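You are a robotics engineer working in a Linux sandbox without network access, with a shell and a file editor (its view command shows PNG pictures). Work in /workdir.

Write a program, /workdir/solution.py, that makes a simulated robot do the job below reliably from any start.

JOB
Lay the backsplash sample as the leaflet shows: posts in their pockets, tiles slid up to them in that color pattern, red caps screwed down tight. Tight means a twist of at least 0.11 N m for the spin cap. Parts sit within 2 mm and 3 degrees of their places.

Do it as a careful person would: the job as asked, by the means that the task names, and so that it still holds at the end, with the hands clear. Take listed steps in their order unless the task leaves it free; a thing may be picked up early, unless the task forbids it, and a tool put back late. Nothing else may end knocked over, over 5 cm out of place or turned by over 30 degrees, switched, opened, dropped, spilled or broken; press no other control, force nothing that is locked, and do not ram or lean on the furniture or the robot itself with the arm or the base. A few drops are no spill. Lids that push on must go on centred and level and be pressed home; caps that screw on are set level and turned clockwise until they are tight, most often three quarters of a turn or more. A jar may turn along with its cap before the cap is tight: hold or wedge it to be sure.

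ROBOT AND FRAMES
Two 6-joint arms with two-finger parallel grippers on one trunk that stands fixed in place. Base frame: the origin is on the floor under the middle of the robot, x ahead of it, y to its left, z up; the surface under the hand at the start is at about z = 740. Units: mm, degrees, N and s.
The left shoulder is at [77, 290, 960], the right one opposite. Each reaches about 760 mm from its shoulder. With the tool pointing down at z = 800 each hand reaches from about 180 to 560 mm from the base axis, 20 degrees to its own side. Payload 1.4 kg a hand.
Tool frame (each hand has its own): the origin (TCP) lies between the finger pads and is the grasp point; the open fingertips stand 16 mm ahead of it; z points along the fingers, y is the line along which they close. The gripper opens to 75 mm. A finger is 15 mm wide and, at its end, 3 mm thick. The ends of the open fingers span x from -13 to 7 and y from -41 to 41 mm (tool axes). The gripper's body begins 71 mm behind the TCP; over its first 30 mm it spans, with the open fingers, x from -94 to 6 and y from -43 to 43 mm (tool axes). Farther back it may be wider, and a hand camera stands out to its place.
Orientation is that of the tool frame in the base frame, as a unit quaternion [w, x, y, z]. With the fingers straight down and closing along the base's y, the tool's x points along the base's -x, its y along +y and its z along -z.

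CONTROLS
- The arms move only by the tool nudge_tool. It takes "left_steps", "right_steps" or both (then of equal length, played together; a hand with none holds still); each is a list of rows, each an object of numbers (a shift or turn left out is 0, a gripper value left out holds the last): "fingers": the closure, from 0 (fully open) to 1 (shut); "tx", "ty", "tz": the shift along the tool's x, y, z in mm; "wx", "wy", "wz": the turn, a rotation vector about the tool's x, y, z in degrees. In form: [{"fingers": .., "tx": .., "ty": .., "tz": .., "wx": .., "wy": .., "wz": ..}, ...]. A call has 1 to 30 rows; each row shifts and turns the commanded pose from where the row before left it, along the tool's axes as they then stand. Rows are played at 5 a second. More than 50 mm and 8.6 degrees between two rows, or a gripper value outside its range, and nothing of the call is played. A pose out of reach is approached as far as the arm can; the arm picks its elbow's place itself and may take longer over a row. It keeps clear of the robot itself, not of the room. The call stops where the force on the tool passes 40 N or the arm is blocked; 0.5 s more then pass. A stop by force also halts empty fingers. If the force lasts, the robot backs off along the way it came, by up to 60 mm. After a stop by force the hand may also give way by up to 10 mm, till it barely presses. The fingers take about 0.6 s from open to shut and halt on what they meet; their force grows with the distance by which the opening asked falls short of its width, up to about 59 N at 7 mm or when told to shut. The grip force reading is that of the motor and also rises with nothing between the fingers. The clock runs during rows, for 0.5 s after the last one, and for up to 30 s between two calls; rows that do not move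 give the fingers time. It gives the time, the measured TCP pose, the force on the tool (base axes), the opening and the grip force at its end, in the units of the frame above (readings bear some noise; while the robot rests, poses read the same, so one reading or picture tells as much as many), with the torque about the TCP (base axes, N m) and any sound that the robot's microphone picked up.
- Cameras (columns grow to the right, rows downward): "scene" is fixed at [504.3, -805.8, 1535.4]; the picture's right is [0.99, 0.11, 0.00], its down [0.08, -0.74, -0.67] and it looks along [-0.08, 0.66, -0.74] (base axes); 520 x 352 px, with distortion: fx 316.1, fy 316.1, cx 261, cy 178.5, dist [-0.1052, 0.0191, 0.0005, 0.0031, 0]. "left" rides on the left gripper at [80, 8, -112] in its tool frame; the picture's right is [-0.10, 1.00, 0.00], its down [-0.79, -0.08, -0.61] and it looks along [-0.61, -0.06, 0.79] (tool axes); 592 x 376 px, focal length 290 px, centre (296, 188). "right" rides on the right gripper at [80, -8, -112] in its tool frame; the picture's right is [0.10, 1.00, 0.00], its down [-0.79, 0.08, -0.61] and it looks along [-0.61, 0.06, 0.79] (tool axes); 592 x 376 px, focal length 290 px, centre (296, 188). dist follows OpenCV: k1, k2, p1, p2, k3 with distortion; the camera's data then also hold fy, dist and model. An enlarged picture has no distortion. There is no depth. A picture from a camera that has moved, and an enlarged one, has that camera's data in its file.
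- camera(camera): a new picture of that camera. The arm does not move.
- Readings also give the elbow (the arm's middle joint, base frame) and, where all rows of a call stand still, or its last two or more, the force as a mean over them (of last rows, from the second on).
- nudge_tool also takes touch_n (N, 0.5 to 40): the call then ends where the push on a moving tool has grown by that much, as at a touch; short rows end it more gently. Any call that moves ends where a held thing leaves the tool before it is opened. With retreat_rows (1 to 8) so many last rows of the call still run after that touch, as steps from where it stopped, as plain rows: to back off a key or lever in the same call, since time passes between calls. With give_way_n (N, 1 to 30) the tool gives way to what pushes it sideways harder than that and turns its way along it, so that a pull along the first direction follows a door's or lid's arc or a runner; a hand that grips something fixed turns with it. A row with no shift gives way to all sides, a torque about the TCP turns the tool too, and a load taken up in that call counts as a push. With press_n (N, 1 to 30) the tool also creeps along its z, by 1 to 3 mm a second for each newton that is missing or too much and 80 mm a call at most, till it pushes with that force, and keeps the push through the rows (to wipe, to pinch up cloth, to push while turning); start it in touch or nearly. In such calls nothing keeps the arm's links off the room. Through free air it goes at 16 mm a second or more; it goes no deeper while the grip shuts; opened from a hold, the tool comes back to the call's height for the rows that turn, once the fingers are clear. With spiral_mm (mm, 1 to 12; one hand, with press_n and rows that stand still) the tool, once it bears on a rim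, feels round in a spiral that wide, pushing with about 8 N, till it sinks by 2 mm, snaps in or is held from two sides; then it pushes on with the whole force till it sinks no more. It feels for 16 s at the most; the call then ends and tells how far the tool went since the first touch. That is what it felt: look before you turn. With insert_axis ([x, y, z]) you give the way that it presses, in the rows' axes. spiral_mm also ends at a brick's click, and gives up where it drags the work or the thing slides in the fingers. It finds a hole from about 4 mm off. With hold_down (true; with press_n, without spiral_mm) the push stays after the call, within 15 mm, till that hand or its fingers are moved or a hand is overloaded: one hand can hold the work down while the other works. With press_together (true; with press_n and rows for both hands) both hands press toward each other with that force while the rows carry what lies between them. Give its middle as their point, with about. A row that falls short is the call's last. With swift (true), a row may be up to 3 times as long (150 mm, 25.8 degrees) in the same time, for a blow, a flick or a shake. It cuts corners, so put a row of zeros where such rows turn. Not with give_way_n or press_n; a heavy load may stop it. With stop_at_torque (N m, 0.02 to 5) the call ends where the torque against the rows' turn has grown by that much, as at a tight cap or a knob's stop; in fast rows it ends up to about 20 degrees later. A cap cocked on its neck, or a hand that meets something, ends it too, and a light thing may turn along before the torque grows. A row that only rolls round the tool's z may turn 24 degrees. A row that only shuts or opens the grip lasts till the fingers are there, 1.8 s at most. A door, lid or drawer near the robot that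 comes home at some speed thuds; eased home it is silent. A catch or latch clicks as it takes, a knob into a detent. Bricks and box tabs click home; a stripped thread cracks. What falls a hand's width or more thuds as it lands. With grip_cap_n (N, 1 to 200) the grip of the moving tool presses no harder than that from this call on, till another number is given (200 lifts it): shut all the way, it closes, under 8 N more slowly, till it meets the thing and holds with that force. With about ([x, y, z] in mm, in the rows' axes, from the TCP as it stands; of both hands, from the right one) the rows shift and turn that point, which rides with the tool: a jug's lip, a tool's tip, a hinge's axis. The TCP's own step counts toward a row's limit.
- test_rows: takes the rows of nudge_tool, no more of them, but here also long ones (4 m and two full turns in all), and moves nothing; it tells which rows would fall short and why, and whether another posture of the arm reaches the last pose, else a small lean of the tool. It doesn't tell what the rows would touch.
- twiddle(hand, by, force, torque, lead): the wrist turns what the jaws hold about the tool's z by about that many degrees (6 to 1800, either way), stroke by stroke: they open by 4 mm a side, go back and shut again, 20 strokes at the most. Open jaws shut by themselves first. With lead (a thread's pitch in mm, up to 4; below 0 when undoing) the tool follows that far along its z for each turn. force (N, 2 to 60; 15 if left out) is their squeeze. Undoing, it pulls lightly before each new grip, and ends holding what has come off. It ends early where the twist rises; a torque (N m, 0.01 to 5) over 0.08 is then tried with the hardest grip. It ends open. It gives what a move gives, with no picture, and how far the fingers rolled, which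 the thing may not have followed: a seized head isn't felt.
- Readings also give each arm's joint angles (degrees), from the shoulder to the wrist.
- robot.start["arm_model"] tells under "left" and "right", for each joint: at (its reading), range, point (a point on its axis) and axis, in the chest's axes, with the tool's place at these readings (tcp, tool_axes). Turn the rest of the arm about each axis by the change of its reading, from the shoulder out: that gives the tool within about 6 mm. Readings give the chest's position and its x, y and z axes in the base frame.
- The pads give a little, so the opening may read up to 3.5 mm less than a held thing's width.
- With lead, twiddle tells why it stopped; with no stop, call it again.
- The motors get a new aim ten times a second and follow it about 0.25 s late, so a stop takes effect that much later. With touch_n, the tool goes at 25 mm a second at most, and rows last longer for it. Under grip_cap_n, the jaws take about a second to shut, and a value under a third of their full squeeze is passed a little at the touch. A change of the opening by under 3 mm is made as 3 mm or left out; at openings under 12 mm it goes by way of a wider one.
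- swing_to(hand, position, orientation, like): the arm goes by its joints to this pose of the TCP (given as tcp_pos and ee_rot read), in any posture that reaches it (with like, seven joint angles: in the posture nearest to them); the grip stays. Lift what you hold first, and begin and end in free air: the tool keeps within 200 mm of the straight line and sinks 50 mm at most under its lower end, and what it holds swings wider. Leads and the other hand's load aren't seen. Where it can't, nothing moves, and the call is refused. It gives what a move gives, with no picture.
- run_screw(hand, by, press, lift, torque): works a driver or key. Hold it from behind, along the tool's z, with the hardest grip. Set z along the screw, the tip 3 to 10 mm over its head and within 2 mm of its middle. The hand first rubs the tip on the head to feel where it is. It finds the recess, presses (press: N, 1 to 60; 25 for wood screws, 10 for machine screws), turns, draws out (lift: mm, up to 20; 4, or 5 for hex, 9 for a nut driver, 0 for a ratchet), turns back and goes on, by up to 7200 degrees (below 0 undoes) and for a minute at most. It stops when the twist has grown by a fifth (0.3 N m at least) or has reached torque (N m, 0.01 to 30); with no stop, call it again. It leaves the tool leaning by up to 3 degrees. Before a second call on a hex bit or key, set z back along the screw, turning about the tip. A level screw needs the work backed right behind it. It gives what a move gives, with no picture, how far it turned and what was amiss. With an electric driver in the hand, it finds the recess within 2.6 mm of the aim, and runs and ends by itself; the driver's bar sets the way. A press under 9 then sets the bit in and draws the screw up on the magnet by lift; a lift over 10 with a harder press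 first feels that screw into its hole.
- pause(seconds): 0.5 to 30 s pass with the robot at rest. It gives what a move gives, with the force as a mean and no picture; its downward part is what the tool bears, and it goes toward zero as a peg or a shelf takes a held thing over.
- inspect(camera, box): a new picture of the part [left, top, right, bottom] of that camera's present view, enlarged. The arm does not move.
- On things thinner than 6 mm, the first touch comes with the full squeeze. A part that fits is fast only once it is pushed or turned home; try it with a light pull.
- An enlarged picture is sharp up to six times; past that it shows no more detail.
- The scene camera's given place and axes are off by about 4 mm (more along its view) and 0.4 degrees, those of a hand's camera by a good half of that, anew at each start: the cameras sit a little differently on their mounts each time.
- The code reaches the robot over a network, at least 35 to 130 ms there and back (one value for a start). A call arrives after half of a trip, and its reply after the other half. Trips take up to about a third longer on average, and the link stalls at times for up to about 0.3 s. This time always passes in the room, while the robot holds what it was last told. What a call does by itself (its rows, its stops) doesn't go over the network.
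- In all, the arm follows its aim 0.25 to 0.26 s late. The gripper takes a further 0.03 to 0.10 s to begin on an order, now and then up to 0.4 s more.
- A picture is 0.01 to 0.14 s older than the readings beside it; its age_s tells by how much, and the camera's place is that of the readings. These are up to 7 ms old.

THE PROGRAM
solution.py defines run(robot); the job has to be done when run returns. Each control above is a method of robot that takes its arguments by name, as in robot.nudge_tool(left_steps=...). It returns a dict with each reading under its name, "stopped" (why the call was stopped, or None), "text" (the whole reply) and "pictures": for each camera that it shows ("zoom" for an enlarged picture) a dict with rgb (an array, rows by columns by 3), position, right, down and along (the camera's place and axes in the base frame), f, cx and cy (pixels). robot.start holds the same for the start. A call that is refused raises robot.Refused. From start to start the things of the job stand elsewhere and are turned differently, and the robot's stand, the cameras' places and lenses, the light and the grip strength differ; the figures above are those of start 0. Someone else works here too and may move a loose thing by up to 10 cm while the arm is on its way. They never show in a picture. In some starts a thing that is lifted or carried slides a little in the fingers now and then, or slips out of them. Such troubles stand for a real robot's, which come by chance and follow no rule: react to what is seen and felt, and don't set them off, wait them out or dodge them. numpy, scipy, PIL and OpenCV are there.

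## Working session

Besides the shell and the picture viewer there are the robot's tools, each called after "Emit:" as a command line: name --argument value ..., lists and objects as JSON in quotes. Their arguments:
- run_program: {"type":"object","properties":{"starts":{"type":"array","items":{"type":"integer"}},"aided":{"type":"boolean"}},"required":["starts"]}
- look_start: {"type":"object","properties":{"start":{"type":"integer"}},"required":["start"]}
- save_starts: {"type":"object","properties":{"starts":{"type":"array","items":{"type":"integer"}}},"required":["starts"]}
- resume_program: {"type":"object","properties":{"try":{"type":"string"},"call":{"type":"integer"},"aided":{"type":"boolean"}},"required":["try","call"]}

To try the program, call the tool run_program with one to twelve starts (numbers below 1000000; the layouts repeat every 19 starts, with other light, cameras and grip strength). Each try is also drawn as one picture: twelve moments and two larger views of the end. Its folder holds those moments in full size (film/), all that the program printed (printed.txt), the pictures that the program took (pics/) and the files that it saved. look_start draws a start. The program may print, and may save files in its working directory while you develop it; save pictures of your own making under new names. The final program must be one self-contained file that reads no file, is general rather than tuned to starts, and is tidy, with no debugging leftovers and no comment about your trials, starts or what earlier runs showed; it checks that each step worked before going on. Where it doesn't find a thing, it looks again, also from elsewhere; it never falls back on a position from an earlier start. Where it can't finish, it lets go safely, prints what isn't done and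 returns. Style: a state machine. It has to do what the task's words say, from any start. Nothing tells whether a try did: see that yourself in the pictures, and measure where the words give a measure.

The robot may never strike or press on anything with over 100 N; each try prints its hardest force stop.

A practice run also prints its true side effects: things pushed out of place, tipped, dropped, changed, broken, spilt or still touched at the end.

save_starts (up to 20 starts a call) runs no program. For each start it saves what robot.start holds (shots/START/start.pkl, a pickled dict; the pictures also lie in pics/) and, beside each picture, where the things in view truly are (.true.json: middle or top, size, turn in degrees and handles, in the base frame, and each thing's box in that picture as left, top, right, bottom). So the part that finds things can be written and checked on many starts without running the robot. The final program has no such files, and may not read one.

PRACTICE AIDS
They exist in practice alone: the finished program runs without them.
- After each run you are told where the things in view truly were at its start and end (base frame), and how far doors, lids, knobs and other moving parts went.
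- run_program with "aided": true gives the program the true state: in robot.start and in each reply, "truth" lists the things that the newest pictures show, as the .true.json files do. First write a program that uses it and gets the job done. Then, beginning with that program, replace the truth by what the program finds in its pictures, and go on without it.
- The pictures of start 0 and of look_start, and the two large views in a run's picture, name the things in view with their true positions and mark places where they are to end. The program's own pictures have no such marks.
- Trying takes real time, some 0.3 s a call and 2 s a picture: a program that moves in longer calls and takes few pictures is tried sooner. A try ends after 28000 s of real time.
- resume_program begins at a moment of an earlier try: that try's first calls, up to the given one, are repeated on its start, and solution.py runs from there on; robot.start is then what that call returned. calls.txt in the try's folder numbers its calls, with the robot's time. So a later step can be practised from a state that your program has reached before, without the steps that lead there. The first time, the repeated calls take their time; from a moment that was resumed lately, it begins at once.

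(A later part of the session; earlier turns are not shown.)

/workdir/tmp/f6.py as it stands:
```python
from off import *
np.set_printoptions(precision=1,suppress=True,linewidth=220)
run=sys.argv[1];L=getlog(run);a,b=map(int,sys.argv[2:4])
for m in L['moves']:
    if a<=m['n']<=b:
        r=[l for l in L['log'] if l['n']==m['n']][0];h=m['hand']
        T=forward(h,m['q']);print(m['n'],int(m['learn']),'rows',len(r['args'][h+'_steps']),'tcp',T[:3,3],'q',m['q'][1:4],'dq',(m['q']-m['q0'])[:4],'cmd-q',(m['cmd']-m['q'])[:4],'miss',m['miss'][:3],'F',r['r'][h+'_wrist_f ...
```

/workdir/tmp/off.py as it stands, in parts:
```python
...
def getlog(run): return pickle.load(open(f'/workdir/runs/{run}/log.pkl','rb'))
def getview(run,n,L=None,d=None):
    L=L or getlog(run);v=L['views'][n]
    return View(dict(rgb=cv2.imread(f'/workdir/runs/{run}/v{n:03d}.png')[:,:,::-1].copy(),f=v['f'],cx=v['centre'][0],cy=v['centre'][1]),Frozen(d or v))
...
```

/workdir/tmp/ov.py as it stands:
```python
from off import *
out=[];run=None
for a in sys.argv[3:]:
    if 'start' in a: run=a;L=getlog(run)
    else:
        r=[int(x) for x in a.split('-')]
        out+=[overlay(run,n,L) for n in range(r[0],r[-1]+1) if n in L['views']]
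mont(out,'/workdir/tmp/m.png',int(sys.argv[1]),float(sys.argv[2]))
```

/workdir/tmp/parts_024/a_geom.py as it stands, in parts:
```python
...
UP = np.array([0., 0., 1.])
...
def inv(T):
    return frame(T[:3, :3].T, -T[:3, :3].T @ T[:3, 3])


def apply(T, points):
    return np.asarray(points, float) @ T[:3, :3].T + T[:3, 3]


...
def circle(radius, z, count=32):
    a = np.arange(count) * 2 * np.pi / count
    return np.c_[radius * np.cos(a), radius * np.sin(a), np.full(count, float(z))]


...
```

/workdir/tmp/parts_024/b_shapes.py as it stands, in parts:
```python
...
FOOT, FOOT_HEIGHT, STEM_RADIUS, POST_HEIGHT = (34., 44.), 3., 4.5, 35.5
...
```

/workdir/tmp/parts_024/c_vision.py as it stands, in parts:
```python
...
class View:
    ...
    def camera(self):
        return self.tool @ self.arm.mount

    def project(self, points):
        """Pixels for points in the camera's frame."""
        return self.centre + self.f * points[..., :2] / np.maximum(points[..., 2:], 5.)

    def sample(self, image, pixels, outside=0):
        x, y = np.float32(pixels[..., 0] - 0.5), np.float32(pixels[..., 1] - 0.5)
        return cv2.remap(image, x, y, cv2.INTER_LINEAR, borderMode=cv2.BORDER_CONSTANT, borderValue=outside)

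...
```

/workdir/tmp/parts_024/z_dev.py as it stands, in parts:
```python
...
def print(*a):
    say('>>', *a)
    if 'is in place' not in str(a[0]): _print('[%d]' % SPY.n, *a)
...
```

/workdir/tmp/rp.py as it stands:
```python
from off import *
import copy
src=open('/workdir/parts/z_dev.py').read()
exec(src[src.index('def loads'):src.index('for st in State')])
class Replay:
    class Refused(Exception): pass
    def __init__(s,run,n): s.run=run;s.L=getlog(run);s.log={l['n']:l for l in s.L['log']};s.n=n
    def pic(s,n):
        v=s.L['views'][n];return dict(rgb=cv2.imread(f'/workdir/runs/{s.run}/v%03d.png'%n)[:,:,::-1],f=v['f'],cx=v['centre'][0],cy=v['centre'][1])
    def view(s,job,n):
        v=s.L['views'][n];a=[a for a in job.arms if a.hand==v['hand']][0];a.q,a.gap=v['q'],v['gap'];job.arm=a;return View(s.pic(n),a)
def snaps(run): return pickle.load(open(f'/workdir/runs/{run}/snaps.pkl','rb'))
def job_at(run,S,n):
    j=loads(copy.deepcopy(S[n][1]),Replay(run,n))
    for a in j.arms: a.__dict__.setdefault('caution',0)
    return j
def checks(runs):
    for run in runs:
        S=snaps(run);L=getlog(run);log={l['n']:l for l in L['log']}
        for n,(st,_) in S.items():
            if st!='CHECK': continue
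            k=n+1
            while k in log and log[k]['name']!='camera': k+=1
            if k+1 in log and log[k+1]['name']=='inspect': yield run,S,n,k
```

View /workdir/tmp/m.png

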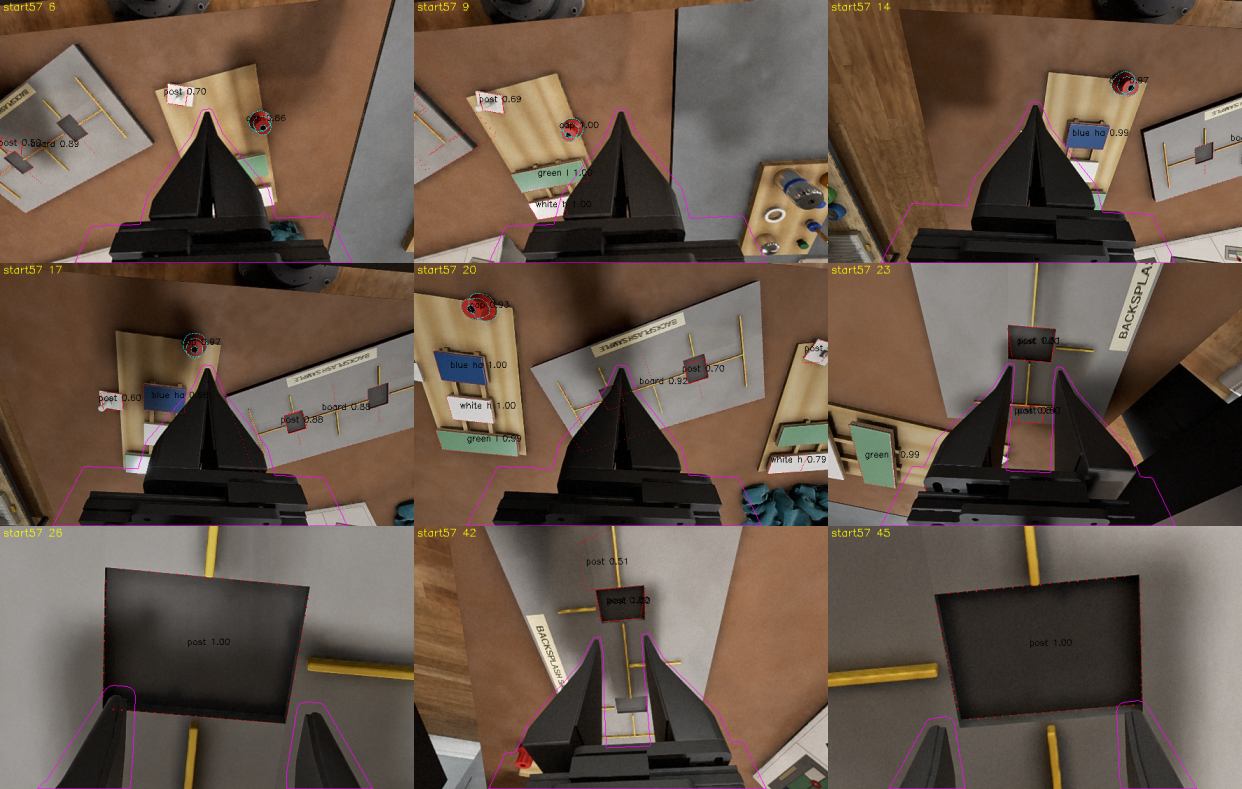

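```bash
cd /workdir/tmp && sed -n 40,70p off.py; cat > t47.py <<'E'
from rp import *
def ratio(view,pose):
    ring=circle(1,0,24); ring=ring/abs(ring).max(1,keepdims=True)
    T=inv(view.camera)@pose
    def tone(d): return view.sample(view.rgb,view.project(apply(T,ring*(FOOT[0]/2+d,FOOT[1]/2+d,0)+FOOT_HEIGHT*UP))[None])[0,:,2]+10
    return np.median(tone(-4)/tone(7))
rows=[]
for run in sorted(os.listdir('/workdir/runs')):
    if run[:3] not in ('024','025'): continue
    L=getlog(run);S=snaps(run);keys=sorted(S);done=set()
    for f in L['fits']:
        if f['kind']!='post' or f['res']['support']<0.65 or f['res']['length']<40: continue
        n=f['views'][0]['n'];k=max(x for x in keys if x<n) if n else 0;st=S[k][0]
        key=(n,*np.int32(f['res']['pose'][:2,3]//20))
        if key in done: continue
        done.add(key)
        k2=min([x for x in keys if x>=n] or [keys[-1]]);j=job_at(run,S,k2)
        p=apply(inv(j.board),f['res']['pose'][:3,3]);pocket=np.hypot(abs(p[0])-76.4,p[1])<22
        v=getview(run,n,L,f['views'][0])
        rows.append((st,pocket,ratio(v,f['res']['pose']),run,n,f['res']['support']))
for st in sorted({r[0] for r in rows}):
    for pk in (0,1):
        a=np.array([r[2] for r in rows if r[0]==st and r[1]==pk])
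        if len(a): print(st,'pocket' if pk else 'other',len(a),np.percentile(a,[0,5,25,50,75,95,100]))
print([(r[0],r[3],r[4],round(float(r[2]),2),round(r[5],2)) for r in rows if 0.8<r[2]<1.2])
print([(r[0],r[3],r[4],round(float(r[2]),2),round(r[5],2)) for r in rows if r[2]<=.8 and not r[1]])
E
python3 t47.py
```

```text
def startview(run,h,arm):
    st=pickle.load(open(run+'/start.pkl','rb')) if os.path.exists(run+'/start.pkl') else pickle.load(open('/workdir/shots/0/start.pkl','rb'))
    j=loadpic(f'{run}/pics/000_{h}.png');T=reading_pose(st,h);arm.q=inverse(h,T);arm.gap=st[h+'_finger_gap'];arm.mount=inv(T)@j['T'];arm.mount[:3,3]=(80,8*SIDE[h],-112)
    v=View(j,arm);f=fit(finger_shape(v.gap),[v],v.tool,(2,2,2,.25,.25,.25),(6,4,2,1),masks=[np.zeros((376,592),np.uint8)])
    arm.mount=inv(f.pose)@v.camera;return f
class Frozen:
    def __init__(s,d): s.d=d;s.hand=d['hand'];s.mount=d['mount'];s.q=d['q'];s.gap=d['gap']
    def true_pose(s,q): return s.d['tool']
def getlog(run): return pickle.load(open(f'/workdir/runs/{run}/log.pkl','rb'))
def getview(run,n,L=None,d=None):
    L=L or getlog(run);v=L['views'][n]
    return View(dict(rgb=cv2.imread(f'/workdir/runs/{run}/v{n:03d}.png')[:,:,::-1].copy(),f=v['f'],cx=v['centre'][0],cy=v['centre'][1]),Frozen(d or v))
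def overlay(run,n,L=None,last=2):
    L=L or getlog(run);F=[f for f in L['fits'] if f['kind'] and any(v['n']==n for v in f['views'])];im=None
    best={}
    for f in F: best[(f['kind'],tuple(np.round(f['res']['pose'][:2,3]/25)))]=f
    for f in best.values():
        v=getview(run,n,L,[v for v in f['views'] if v['n']==n][0]);im=draw(v,[(f['kind'],Fit(**f['res']))],im)
    if im is None: im=draw(getview(run,n,L),[])
    cv2.putText(im,f'{run[4:]} {n}',(4,14),0,.5,(0,255,255),1);return im
CHECK pocket 40 [1.44 1.49 1.59 1.67 1.77 1.87 1.93]
GRASP other 60 [1.57 1.74 2.03 2.44 3.03 3.99 4.26]
GRASP pocket 10 [0.43 0.44 0.46 0.47 0.5  1.75 1.75]
PLAN other 95 [1.15 1.6  1.96 2.23 2.97 3.82 4.59]
PLAN pocket 21 [0.38 0.38 0.41 0.45 0.49 1.83 1.89]
PUT other 4 [1.22 1.24 1.29 1.41 1.59 1.79 1.84]
PUT pocket 112 [1.1  1.22 1.42 1.58 1.78 1.92 2.1 ]
SURVEY other 160 [1.   1.28 1.73 2.04 2.57 3.33 3.97]
SURVEY pocket 5 [0.51 0.51 0.52 0.53 0.57 0.58 0.58]
[('SURVEY', '024_start48', 20, 1.04, np.float64(0.82)), ('PUT', '024_start53', 43, 1.16, np.float64(1.0)), ('PUT', '024_start53', 50, 1.19, np.float64(1.0)), ('SURVEY', '024_start56', 14, 1.05, np.float64(0.67)), ('SURVEY', '024_start74', 20, 1.0, np.float64(0.66)), ('SURVEY', '024_start74', 17, 1.05, np.float64(0.68)), ('PLAN', '025_start57', 71, 1.15, np.float64(0.71)), ('SURVEY', '025_start58', 20, 1.12, np.float64(0.68)), ('SURVEY', '025_start59', 6, 1.05, np.float64(0.92)), ('SURVEY', '025_start62', 9, 1.18, np.float64(0.7)), ('PUT', '025_start70', 73, 1.1, np.float64(0.92))]
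[]
```

```bash
cd /workdir; for r in 025_start60:20:125 025_start71:60:100 025_start86:170:200 025_start86:315:360 025_start69:160:205; do IFS=: read d a b <<< $r; echo == $r; awk -F'[][ ]' -v a=$a -v b=$b '$2>=a && $2<=b' runs/$d/log.txt | cut -c1-190; done
```

```text
== 025_start60:20:125
[20 25s] board [ 310.4 -150.9] 99.38 [('white l', 442, 184, 754, 1044), ('green l', 372, 194, 747, 1032), ('white h', 412, -487, 753, 405), ('blue ha', 335, -479, 749, 402), ('cap', 297, 238
[20 25s] route right post from [192.9 214.4 751.1] cost 23.14 left grip [-2.8 -0.8 31.6] pitch 12 
[20 25s] APPROACH right
[25 38s] GRASP left
[28 41s]  track post [ -3.2  -0.3   0.9 -10.4  19.7  -1.2] s0.82 l82 s0.82 l82
[30 43s]  track post [ -0.5   5.8  -5.9  10.1 -16.4  -1.9] s0.83 l96 s1.00 l124
[32 45s]  track post None s0.25 l22 s0.38 l39
[32 45s] >> Setback in GRASP: the post is not where it was seen.
[32 45s] RECOVER left
[36 50s] route right post from [194.5 213.7 743.8] cost 18.83 left grip [-2.8 -0.8 31.6] pitch 12 
[36 50s] APPROACH left
[39 55s] GRASP left
[42 58s]  track post [ 4.  -0.5 -0.3 -9.6 20.9 -0.9] s0.48 l50 s0.78 l68
[44 60s]  track post [ -5.2   5.5  -6.8   9.3 -19.   -2.4] s0.40 l48 s1.00 l128
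[46 62s]  track post None s0.39 l39 s0.33 l36
[46 62s] >> Setback in GRASP: the post is not where it was seen.
[46 62s] RECOVER left
[50 67s] route right post from [194.4 213.6 743.6] cost 18.92 left grip [-2.8 -0.8 31.6] pitch 12 
[50 67s] APPROACH left
[53 73s] GRASP left
[56 75s]  track post [-1.3 -0.4 -0.7 -9.9 24.7 -1.4] s0.80 l78 s0.80 l78
[56 75s] route right post from [198.9 209.3 748.8] cost 0.00 left grip [-3.  0. 31.] pitch 0 
[56 75s] APPROACH left
[59 80s] GRASP left
[61 82s]  track post [ -2.1   4.6  -4.3  10.2 -22.3  -1.8] s1.00 l135 s1.00 l135
[61 82s] route left post from [195.3 213.5 745.1] cost 6.94 left grip [-2.7 -0.7 32.1] pitch 22 ASIDE
[61 82s] APPROACH left
[64 88s] GRASP left
[66 90s]  track post [-0.2 -0.5 -1.2 -0.2 -1.4 -0.5] s1.00 l87 s1.00 l87
[72 98s] PUT left
[75 103s]  track post [-0.5  1.2 -1.2 -0.  -1.  -0. ] s0.98 l82 s0.98 l82
[76 103s]  board [-0.  -0.5 -0.1  0.   0.1  0.1] s1.00 l716
[80 107s]  track post [-0.1 -0.   0.1 -0.3 -0.9  0. ] s1.00 l86 s1.00 l86
[81 107s]  board [ 0.4 -1.5  0.1 -0.1  0.   0.2] s0.99 l620
[85 113s] route left post from [ 232.4 -164.4  754. ] cost 0.00 right grip [-3.  0. 31.] pitch 0 
[85 113s] APPROACH left
[91 126s] GRASP right
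[93 128s]  track post [ 0.2  0.  -0.5  1.   0.5 -0.2] s1.00 l112 s1.00 l112
[98 135s] PUT right
[101 141s]  track post [ 0.7  0.6  0.2 -0.2 -0.2 -0.3] s1.00 l106 s1.00 l106
[102 141s]  board [-1.5 -0.7  0.   0.2  0.   0. ] s0.98 l432
[106 145s]  track post [-0.1  0.   0.1 -0.   0.2 -0. ] s1.00 l106 s1.00 l106
[107 145s]  board [-0.8 -0.4  0.2  0.1 -0.   0. ] s0.97 l380
[111 153s] CHECK right
[114 156s]  board [ 0.7 -0.1  0.4  0.  -0.3  0.2] s1.00 l324
[115 156s]  track post [-0.6  1.6  2.3  4.5 -0.  -0.2] s1.00 l128 s1.00 l128
[115 156s]  MEASURE left post [-0.6  1.6  2.3  4.5 -0.  -0.2]
[115 156s] >> The left post does not sit as it should.
[115 156s] route left post from [ 322.3 -227.2  752.8] cost 0.00 right grip [-3.  0. 31.] pitch 0 
[115 156s] APPROACH right
[118 160s] GRASP right
[120 162s]  track post [ 1.4 -0.8 -1.4  5.2 -0.1  0.2] s1.00 l120 s1.00 l120
== 025_start71:60:100
[60 83s] GRASP left
[62 84s]  track post [ 0.1  0.2 -0.3  0.1 -0.3  0.1] s1.00 l114 s1.00 l114
[68 92s] PUT left
[71 97s]  track post [-0.6 -0.8  1.  -0.1  0.1  0.4] s1.00 l106 s1.00 l106
[72 97s]  board [-0.2  0.1  0.4  0.4  0.2  0.1] s1.00 l360
[74 99s]  track post [-0.  -0.  -0.  -0.2 -0.  -0. ] s1.00 l106 s1.00 l106
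[75 99s]  board [ 0.4 -0.6  0.3  0.4  0.2  0.1] s1.00 l320
[79 108s] CHECK left
[82 110s]  board [-0.8  0.1  0.9  0.1  0.3  0. ] s0.92 l292
[83 110s]  track post [-0.6  0.9  2.4  4.8  0.1  0.4] s1.00 l128 s1.00 l128
[83 110s]  MEASURE right post [-0.6  0.9  2.4  4.8  0.1  0.4]
[83 110s] >> The right post does not sit as it should.
[83 110s] route right post from [355.2  34.8 752.9] cost 0.00 left grip [-3.  0. 31.] pitch 0 
[83 110s] APPROACH left
[86 114s] GRASP left
[88 115s]  track post [ 2.5 -0.5  1.1 -5.5 -0.2 -0.2] s1.00 l108 s1.00 l108
[93 122s] PUT left
[96 126s]  track post [-2.4 -0.5  1.7 -0.7 -0.3  2. ] s1.00 l108 s1.00 l108
[97 126s]  board [ 0.4 -0.7  0.2  0.4  0.1  0.1] s1.00 l360
[100 128s]  track post [-0.   0.   0.   0.3  0.1  0. ] s1.00 l108 s1.00 l108
== 025_start86:170:200
[172 230s]  board [ 0.9  0.6  0.2  0.1 -0.4  0.2] s0.99 l372
[178 238s] CHECK right
[181 241s]  board [-1.  -0.1  0.3  0.3 -0.3  0. ] s1.00 l316
[182 241s]  track green l [-0.4 -0.5 -0.3 -1.2  0.2  0.1] s0.99 l339 s0.99 l339 s0.99 l339 s0.99 l339 s0.23 l81 s0.99 l339 s0.18 l63 s0.18 l63 s0.15 l51 s0.14 l48
[182 241s]  MEASURE rear left green long tile [-0.4 -0.5 -0.3 -1.2  0.2  0.1]
[182 241s] >> The rear left green long tile is in place.
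[182 241s] route rear right white long tile from [643.7 186.3 757.8] cost 8.27 draw 90
[182 241s] APPROACH right
[187 253s] DRAW_NEARER left
[187 253s]  shove left 0.00 tilt 32.00
[190 260s]  track white l None s0.55 l123 s0.49 l111
[190 260s] >> Setback in DRAW_NEARER: the white long tile is not where it was seen.
[190 260s] RECOVER left
[192 263s] route rear right white long tile from [631.4 187.5 756.1] cost 7.60 draw 45
[192 263s] APPROACH left
[195 268s] DRAW_NEARER left
[195 268s]  shove left 0.00 tilt 32.00
[198 272s]  track white l [-0.4 -4.7  0.   0.  -0.8  0.7] s0.91 l252 s0.91 l252
== 025_start86:315:360
[316 438s] GRASP right
[318 440s]  track white h [ 0.2 -0.2 -1.7 -0.3 -0.6  0. ] s1.00 l231 s1.00 l231
[322 445s] PUT right
[325 450s]  track white h [-1.1 -0.5  1.  -0.   0.1 -0.5] s1.00 l156 s1.00 l156
[326 450s]  board [ 0.4 -0.7 -0.3  0.5 -0.   0.1] s1.00 l256
[332 456s] >> Setback in PUT: the right hand stays 14 mm from its aim.
[332 456s] RECOVER right
[334 458s] PUT right
[337 461s]  track white h [-0.  -0.   0.  -0.1  0.  -0. ] s1.00 l156 s1.00 l156
[338 461s]  board [ 0.2 -0.9 -0.4  0.3 -0.   0. ] s1.00 l252
[344 468s] >> Setback in PUT: the right hand stays 7 mm from its aim.
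[344 468s] RECOVER right
[346 471s] PUT right
[349 474s]  track white h [ 0. -0. -0. -0.  0. -0.] s1.00 l156 s1.00 l156
[350 474s]  board [ 0.7 -0.2  0.1  0.1  0.   0.2] s1.00 l168
[357 480s]  track white h [-0.   0.   0.  -0.   0.3 -0. ] s1.00 l156 s1.00 l156
[358 480s]  board [ 0.8  0.3 -0.3  0.2 -0.1  0.1] s1.00 l156
== 025_start69:160:205
[160 208s]  track white l [ 2.2 -0.4 -1.2 -0.  -0.2 -0.3] s1.00 l384 s1.00 l384
[163 213s] PUT left
[166 218s]  track white l [-1.1 -0.7  0.7 -0.   0.2  0.3] s0.92 l285 s0.92 l285
[167 218s]  board [ 0.6 -0.4 -0.2  0.4 -0.3 -0.3] s0.76 l240
[173 224s]  track white l [ 0.  0. -0. -0.  0.  0.] s0.91 l279 s0.91 l279
[174 224s]  board [ 2.6 -0.5  0.8  0.3 -0.4  0. ] s0.71 l212
[178 227s]  track white l [ 0.  0. -0.  0.  0.  0.] s0.91 l279 s0.91 l279
[179 227s]  board [ 1.3 -0.4  0.5  0.3 -0.2 -0. ] s0.74 l224
[183 235s] CHECK left
[186 240s]  board [-1.  -0.8  0.5 -0.3 -0.2  0.3] s0.97 l384
[187 240s]  track white l [ 7.6 -0.2  1.6  2.3 -1.5 -0.4] s0.76 l255 s0.62 l210 s0.60 l204 s0.63 l213 s0.62 l210 s0.45 l153 s0.74 l252 s0.58 l195 s0.97 l330 s0.63 l213 s0.97 l330 s0.64 l216
[187 240s]  MEASURE rear right white long tile [ 7.6 21.8  1.6  2.3 -1.5 -0.4]
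[187 240s] >> The rear right white long tile does not sit as it should.
[187 240s] route rear right white long tile from [ 386.1 -130.8  755.6] cost 0.51 right grip [-28.8   0.   17.7] pitch 0 
[187 240s] APPROACH left
[193 255s] GRASP right
[196 257s]  track white l [-1.8 -1.4  0.1 -0.  -0.1 -0.2] s1.00 l384 s1.00 l384
[199 262s] PUT right
[202 265s]  track white l [ 0.9 -0.6  0.4 -0.2 -1.2  0. ] s0.83 l258 s0.83 l258
[203 265s]  board [ 0.  -0.2  1.4 -0.3  0.4  0.2] s0.95 l352
```

```bash
cd /workdir/tmp && python3 ov.py 3 0.7 025_start60 25-66 2>&1 | tail -3
```

```text
(no output)
```

View /workdir/tmp/m.png

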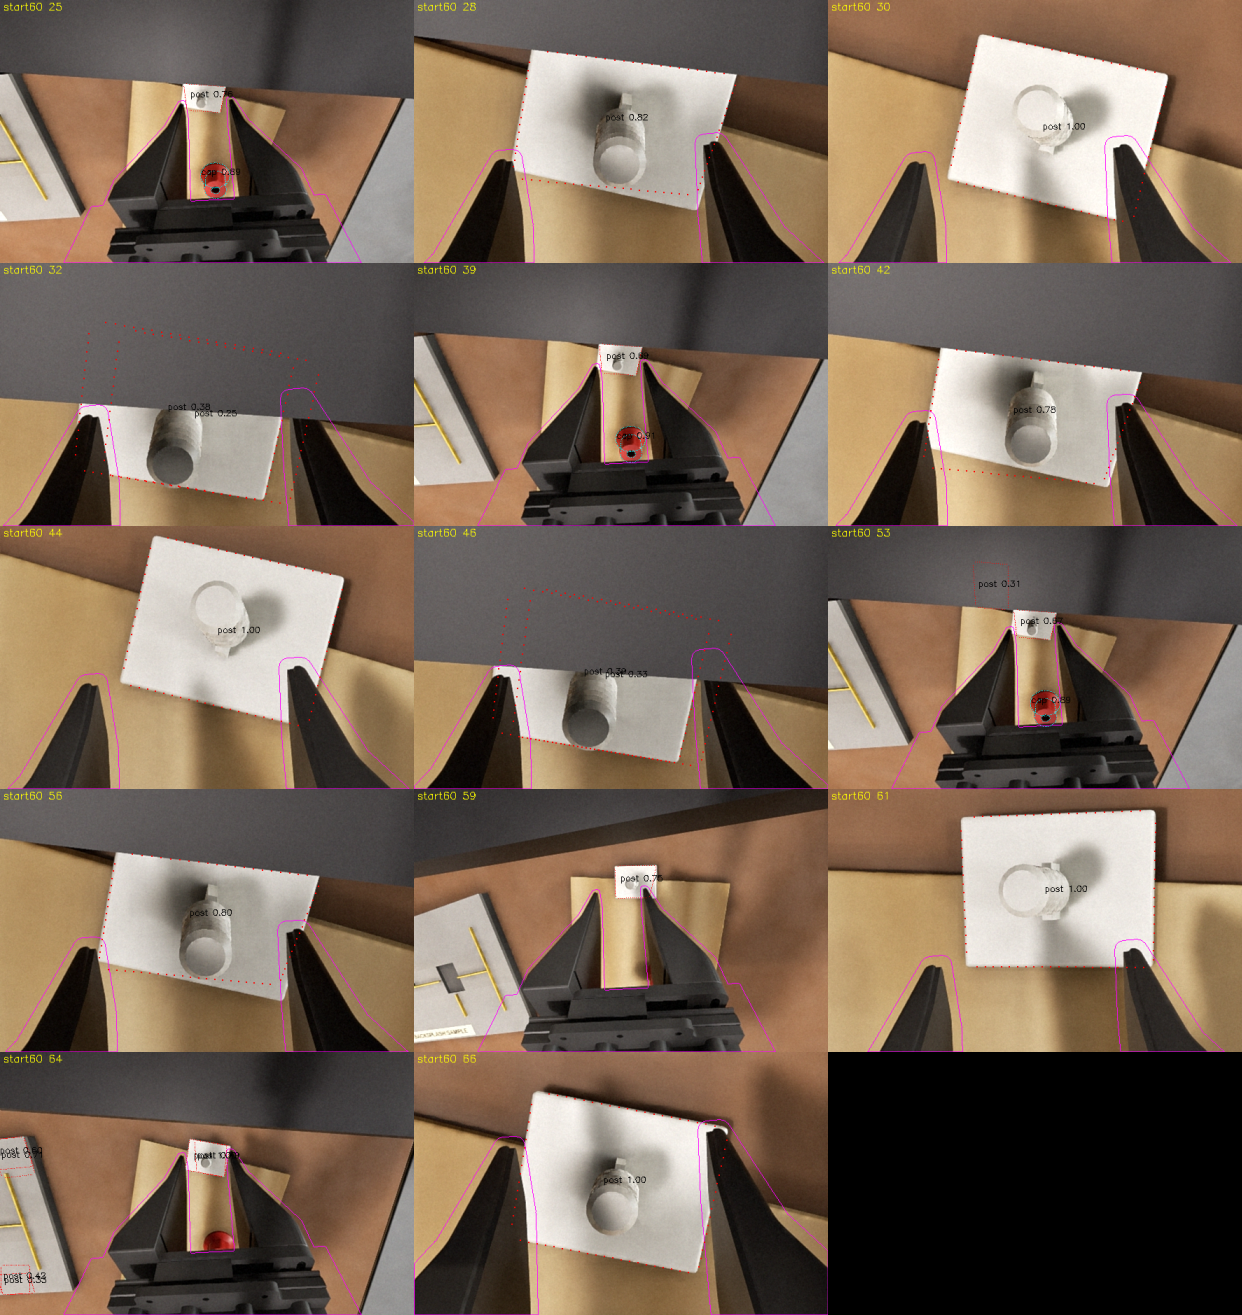

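```bash
cd /workdir/tmp && cat > t48.py <<'E'
from rp import *
run='025_start60';L=getlog(run)
V=[getview(run,n,L) for n in (25,28,32,39,42,46,53,56,64,59)]
best=[]
for x in np.arange(90,170,1.):
  for z in np.arange(790,880,1.):
    s=0
    for v in V:
        P=np.c_[np.full(60,x),np.linspace(100,330,60),np.full(60,z)];S=apply(inv(v.camera),P);u=v.project(S)
        ok=(S[:,2]>10)&(u[:,0]>3)&(u[:,0]<588)&(u[:,1]>8)&(u[:,1]<368)
        if ok.sum()<3: continue
        d=np.array([0,1.5*v.f/np.median(S[ok,2])])
        s+=np.mean(v.sample(v.rgb,(u[ok]+d)[None])[0,:,0]-v.sample(v.rgb,(u[ok]-d)[None])[0,:,0])
    best.append((s,x,z))
print(sorted(best)[-6:]); print([v.camera[:3,3] for v in V])
E
python3 t48.py; python3 f6.py 025_start86 322 358 | cut -c1-230; python3 ov.py 3 0.7 025_start86 187-198 2>&1 | tail -3
```

```text
[(np.float32(597.2427), np.float64(163.0), np.float64(854.0)), (np.float32(599.3811), np.float64(163.0), np.float64(853.0)), (np.float32(615.15045), np.float64(162.0), np.float64(856.0)), (np.float32(616.85016), np.float64(162.0), np.float64(854.0)), (np.float32(618.44324), np.float64(162.0), np.float64(857.0)), (np.float32(639.9139), np.float64(162.0), np.float64(855.0))]
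[array([137.16, 215.33, 961.77]), array([144.84, 205.95, 934.88]), array([138.5 , 214.45, 929.19]), array([139.61, 213.6 , 960.11]), array([142.56, 206.08, 934.17]), array([138.21, 212.99, 929.09]), array([138.96, 212.79, 959.4 ]), array([144.03, 206.44, 935.19]), array([162.77, 217.8 , 968.16]), array([186.26, 244.91, 964.58])]
327 1 rows 4 tcp [ 600.6 -234.7  786.3] q [70.4 37.5 67.7] dq [ 0.   3.9 -2.7 -1.5] cmd-q [ 0.   0.4 -0.3  0.1] miss [-0.7 -0.2  3.5] F [-9.3, -0.3, -0.3]
328 1 rows 2 tcp [ 596.5 -234.6  784.8] q [70.2 38.1 68.2] dq [ 0.1 -0.2  0.6  0.4] cmd-q [ 0.1 -1.3  0.1  0.2] miss [ 3.5 -0.3  4.8] F [5.7, 0.2, -1.5]
329 1 rows 2 tcp [ 600.9 -236.   791.9] q [69.6 37.7 67.9] dq [-0.2 -0.6 -0.3 -0.2] cmd-q [-0.1 -0.8 -0.6 -0.1] miss [-1.1  1.1 -2.1] F [-2.4, -0.6, -1.0]
330 1 rows 2 tcp [ 595.9 -233.8  785.6] q [69.7 38.9 67.7] dq [ 0.2  0.1  1.1 -0.2] cmd-q [ 0.1  0.9 -1.7  0.7] miss [ 4.1 -1.1  3.9] F [-1.7, -0.6, -1.2]
331 1 rows 2 tcp [ 598.4 -236.7  785.5] q [69.9 38.5 67.5] dq [-0.2  0.2 -0.4 -0.2] cmd-q [-0.1  0.7 -1.6  1. ] miss [1.6 1.7 4.2] F [1.6, 0.4, 0.4]
332 1 rows 2 tcp [ 604.8 -233.8  802.7] q [69.5 35.7 69.2] dq [ 0.2 -0.5 -2.8  1.7] cmd-q [ 0.2 -0.5  1.  -0.6] miss [ -5.2  -1.1 -12.8] F [-3.9, -0.6, -1.0]
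334 1 rows 4 tcp [ 596.7 -235.4  835.4] q [67.7 31.6 76.1] dq [-0.  -1.8 -3.9  6.8] cmd-q [ 0.1 -1.  -0.8  0.4] miss [4.  1.  4.9] F [2.7, 0.6, -1.0]
339 1 rows 4 tcp [ 596.1 -235.7  783.5] q [70.1 38.5 67.8] dq [ 0.   2.   1.3 -2.8] cmd-q [ 0.1  0.6 -0.3 -0.3] miss [4.6 0.7 5.9] F [-3.5, -0.2, 0.3]
340 1 rows 2 tcp [ 599.  -234.4  789.1] q [69.9 37.8 68.1] dq [ 0.1 -0.2 -0.7  0.2] cmd-q [ 0.2 -0.9 -0.6 -0.3] miss [ 1.6 -0.6  0.4] F [0.2, 0.4, -1.3]
341 1 rows 2 tcp [ 602.6 -236.1  791.6] q [69.9 37.2 67.8] dq [-0.2  0.  -0.5 -0.3] cmd-q [-0.  -0.1 -0.1 -0.3] miss [-2.1  1.1 -1.9] F [-8.2, -0.3, -0.8]
342 1 rows 2 tcp [ 596.7 -234.4  783. ] q [70.  38.8 67.4] dq [ 0.2  0.1  1.6 -0.5] cmd-q [ 0.2 -0.2 -0.7  0.4] miss [ 4.  -0.6  6.4] F [-4.9, -0.3, -0.2]
343 1 rows 2 tcp [ 601.2 -237.   793.9] q [69.4 37.6 68.1] dq [-0.2 -0.6 -1.3  0.8] cmd-q [-0.  -0.5 -0.5 -0.1] miss [-0.7  2.  -4.3] F [-4.7, -1.1, -1.4]
344 1 rows 2 tcp [ 596.9 -234.   783.3] q [70.3 38.2 67.8] dq [ 0.3  0.9  0.6 -0.3] cmd-q [ 0.2  0.4 -0.2 -0.4] miss [ 3.8 -0.9  6.2] F [0.6, 0.0, 0.3]
346 1 rows 7 tcp [ 596.9 -234.9  847. ] q [68.3 27.7 79.2] dq [ -0.1  -2.  -10.5  11.4] cmd-q [ 0.1 -1.2  1.5 -0.6] miss [-4.7  0.4 -6.8] F [0.1, -0.1, -1.2]
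351 1 rows 4 tcp [ 596.9 -235.3  785.6] q [69.6 39.1 67.4] dq [ 0.   1.   2.9 -3.9] cmd-q [ 0.1  0.2  0.7 -0.9] miss [3.3 0.9 4.6] F [-5.1, -0.3, -0.1]
352 1 rows 2 tcp [ 597.  -234.4  784.8] q [69.3 39.9 66.6] dq [ 0.1 -0.3  0.9 -0.8] cmd-q [ 0.2 -1.3 -0.1 -0.2] miss [3.2 0.1 5.4] F [5.6, 0.7, -1.1]
353 1 rows 2 tcp [ 600.8 -234.6  793.1] q [68.9 38.9 67.1] dq [-0.1 -0.4 -1.   0.5] cmd-q [ 0.1 -0.9 -0.1 -0.2] miss [-0.8  0.3 -2.7] F [7.2, 1.1, -1.8]
354 1 rows 2 tcp [ 594.8 -234.1  779. ] q [69.1 41.6 65.4] dq [ 0.1  0.2  2.7 -1.8] cmd-q [ 0.2  0.6 -1.8  1. ] miss [ 5.5 -0.2 11.2] F [0.0, -1.4, 0.8]
355 1 rows 3 tcp [ 596.9 -234.7  783.9] q [69.1 40.5 66.1] dq [-0.1  0.  -1.1  0.8] cmd-q [ 0.  -0.3 -1.8  0.8] miss [3.3 0.4 6.4] F [4.7, 0.1, -0.8]
356 1 rows 2 tcp [ 602.2 -234.6  795.6] q [68.6 38.9 67. ] dq [-0.1 -0.4 -1.7  0.8] cmd-q [ 0.1 -0.7 -0.3  0.1] miss [-2.3  0.3 -5.2] F [-2.4, -1.0, -1.6]
```

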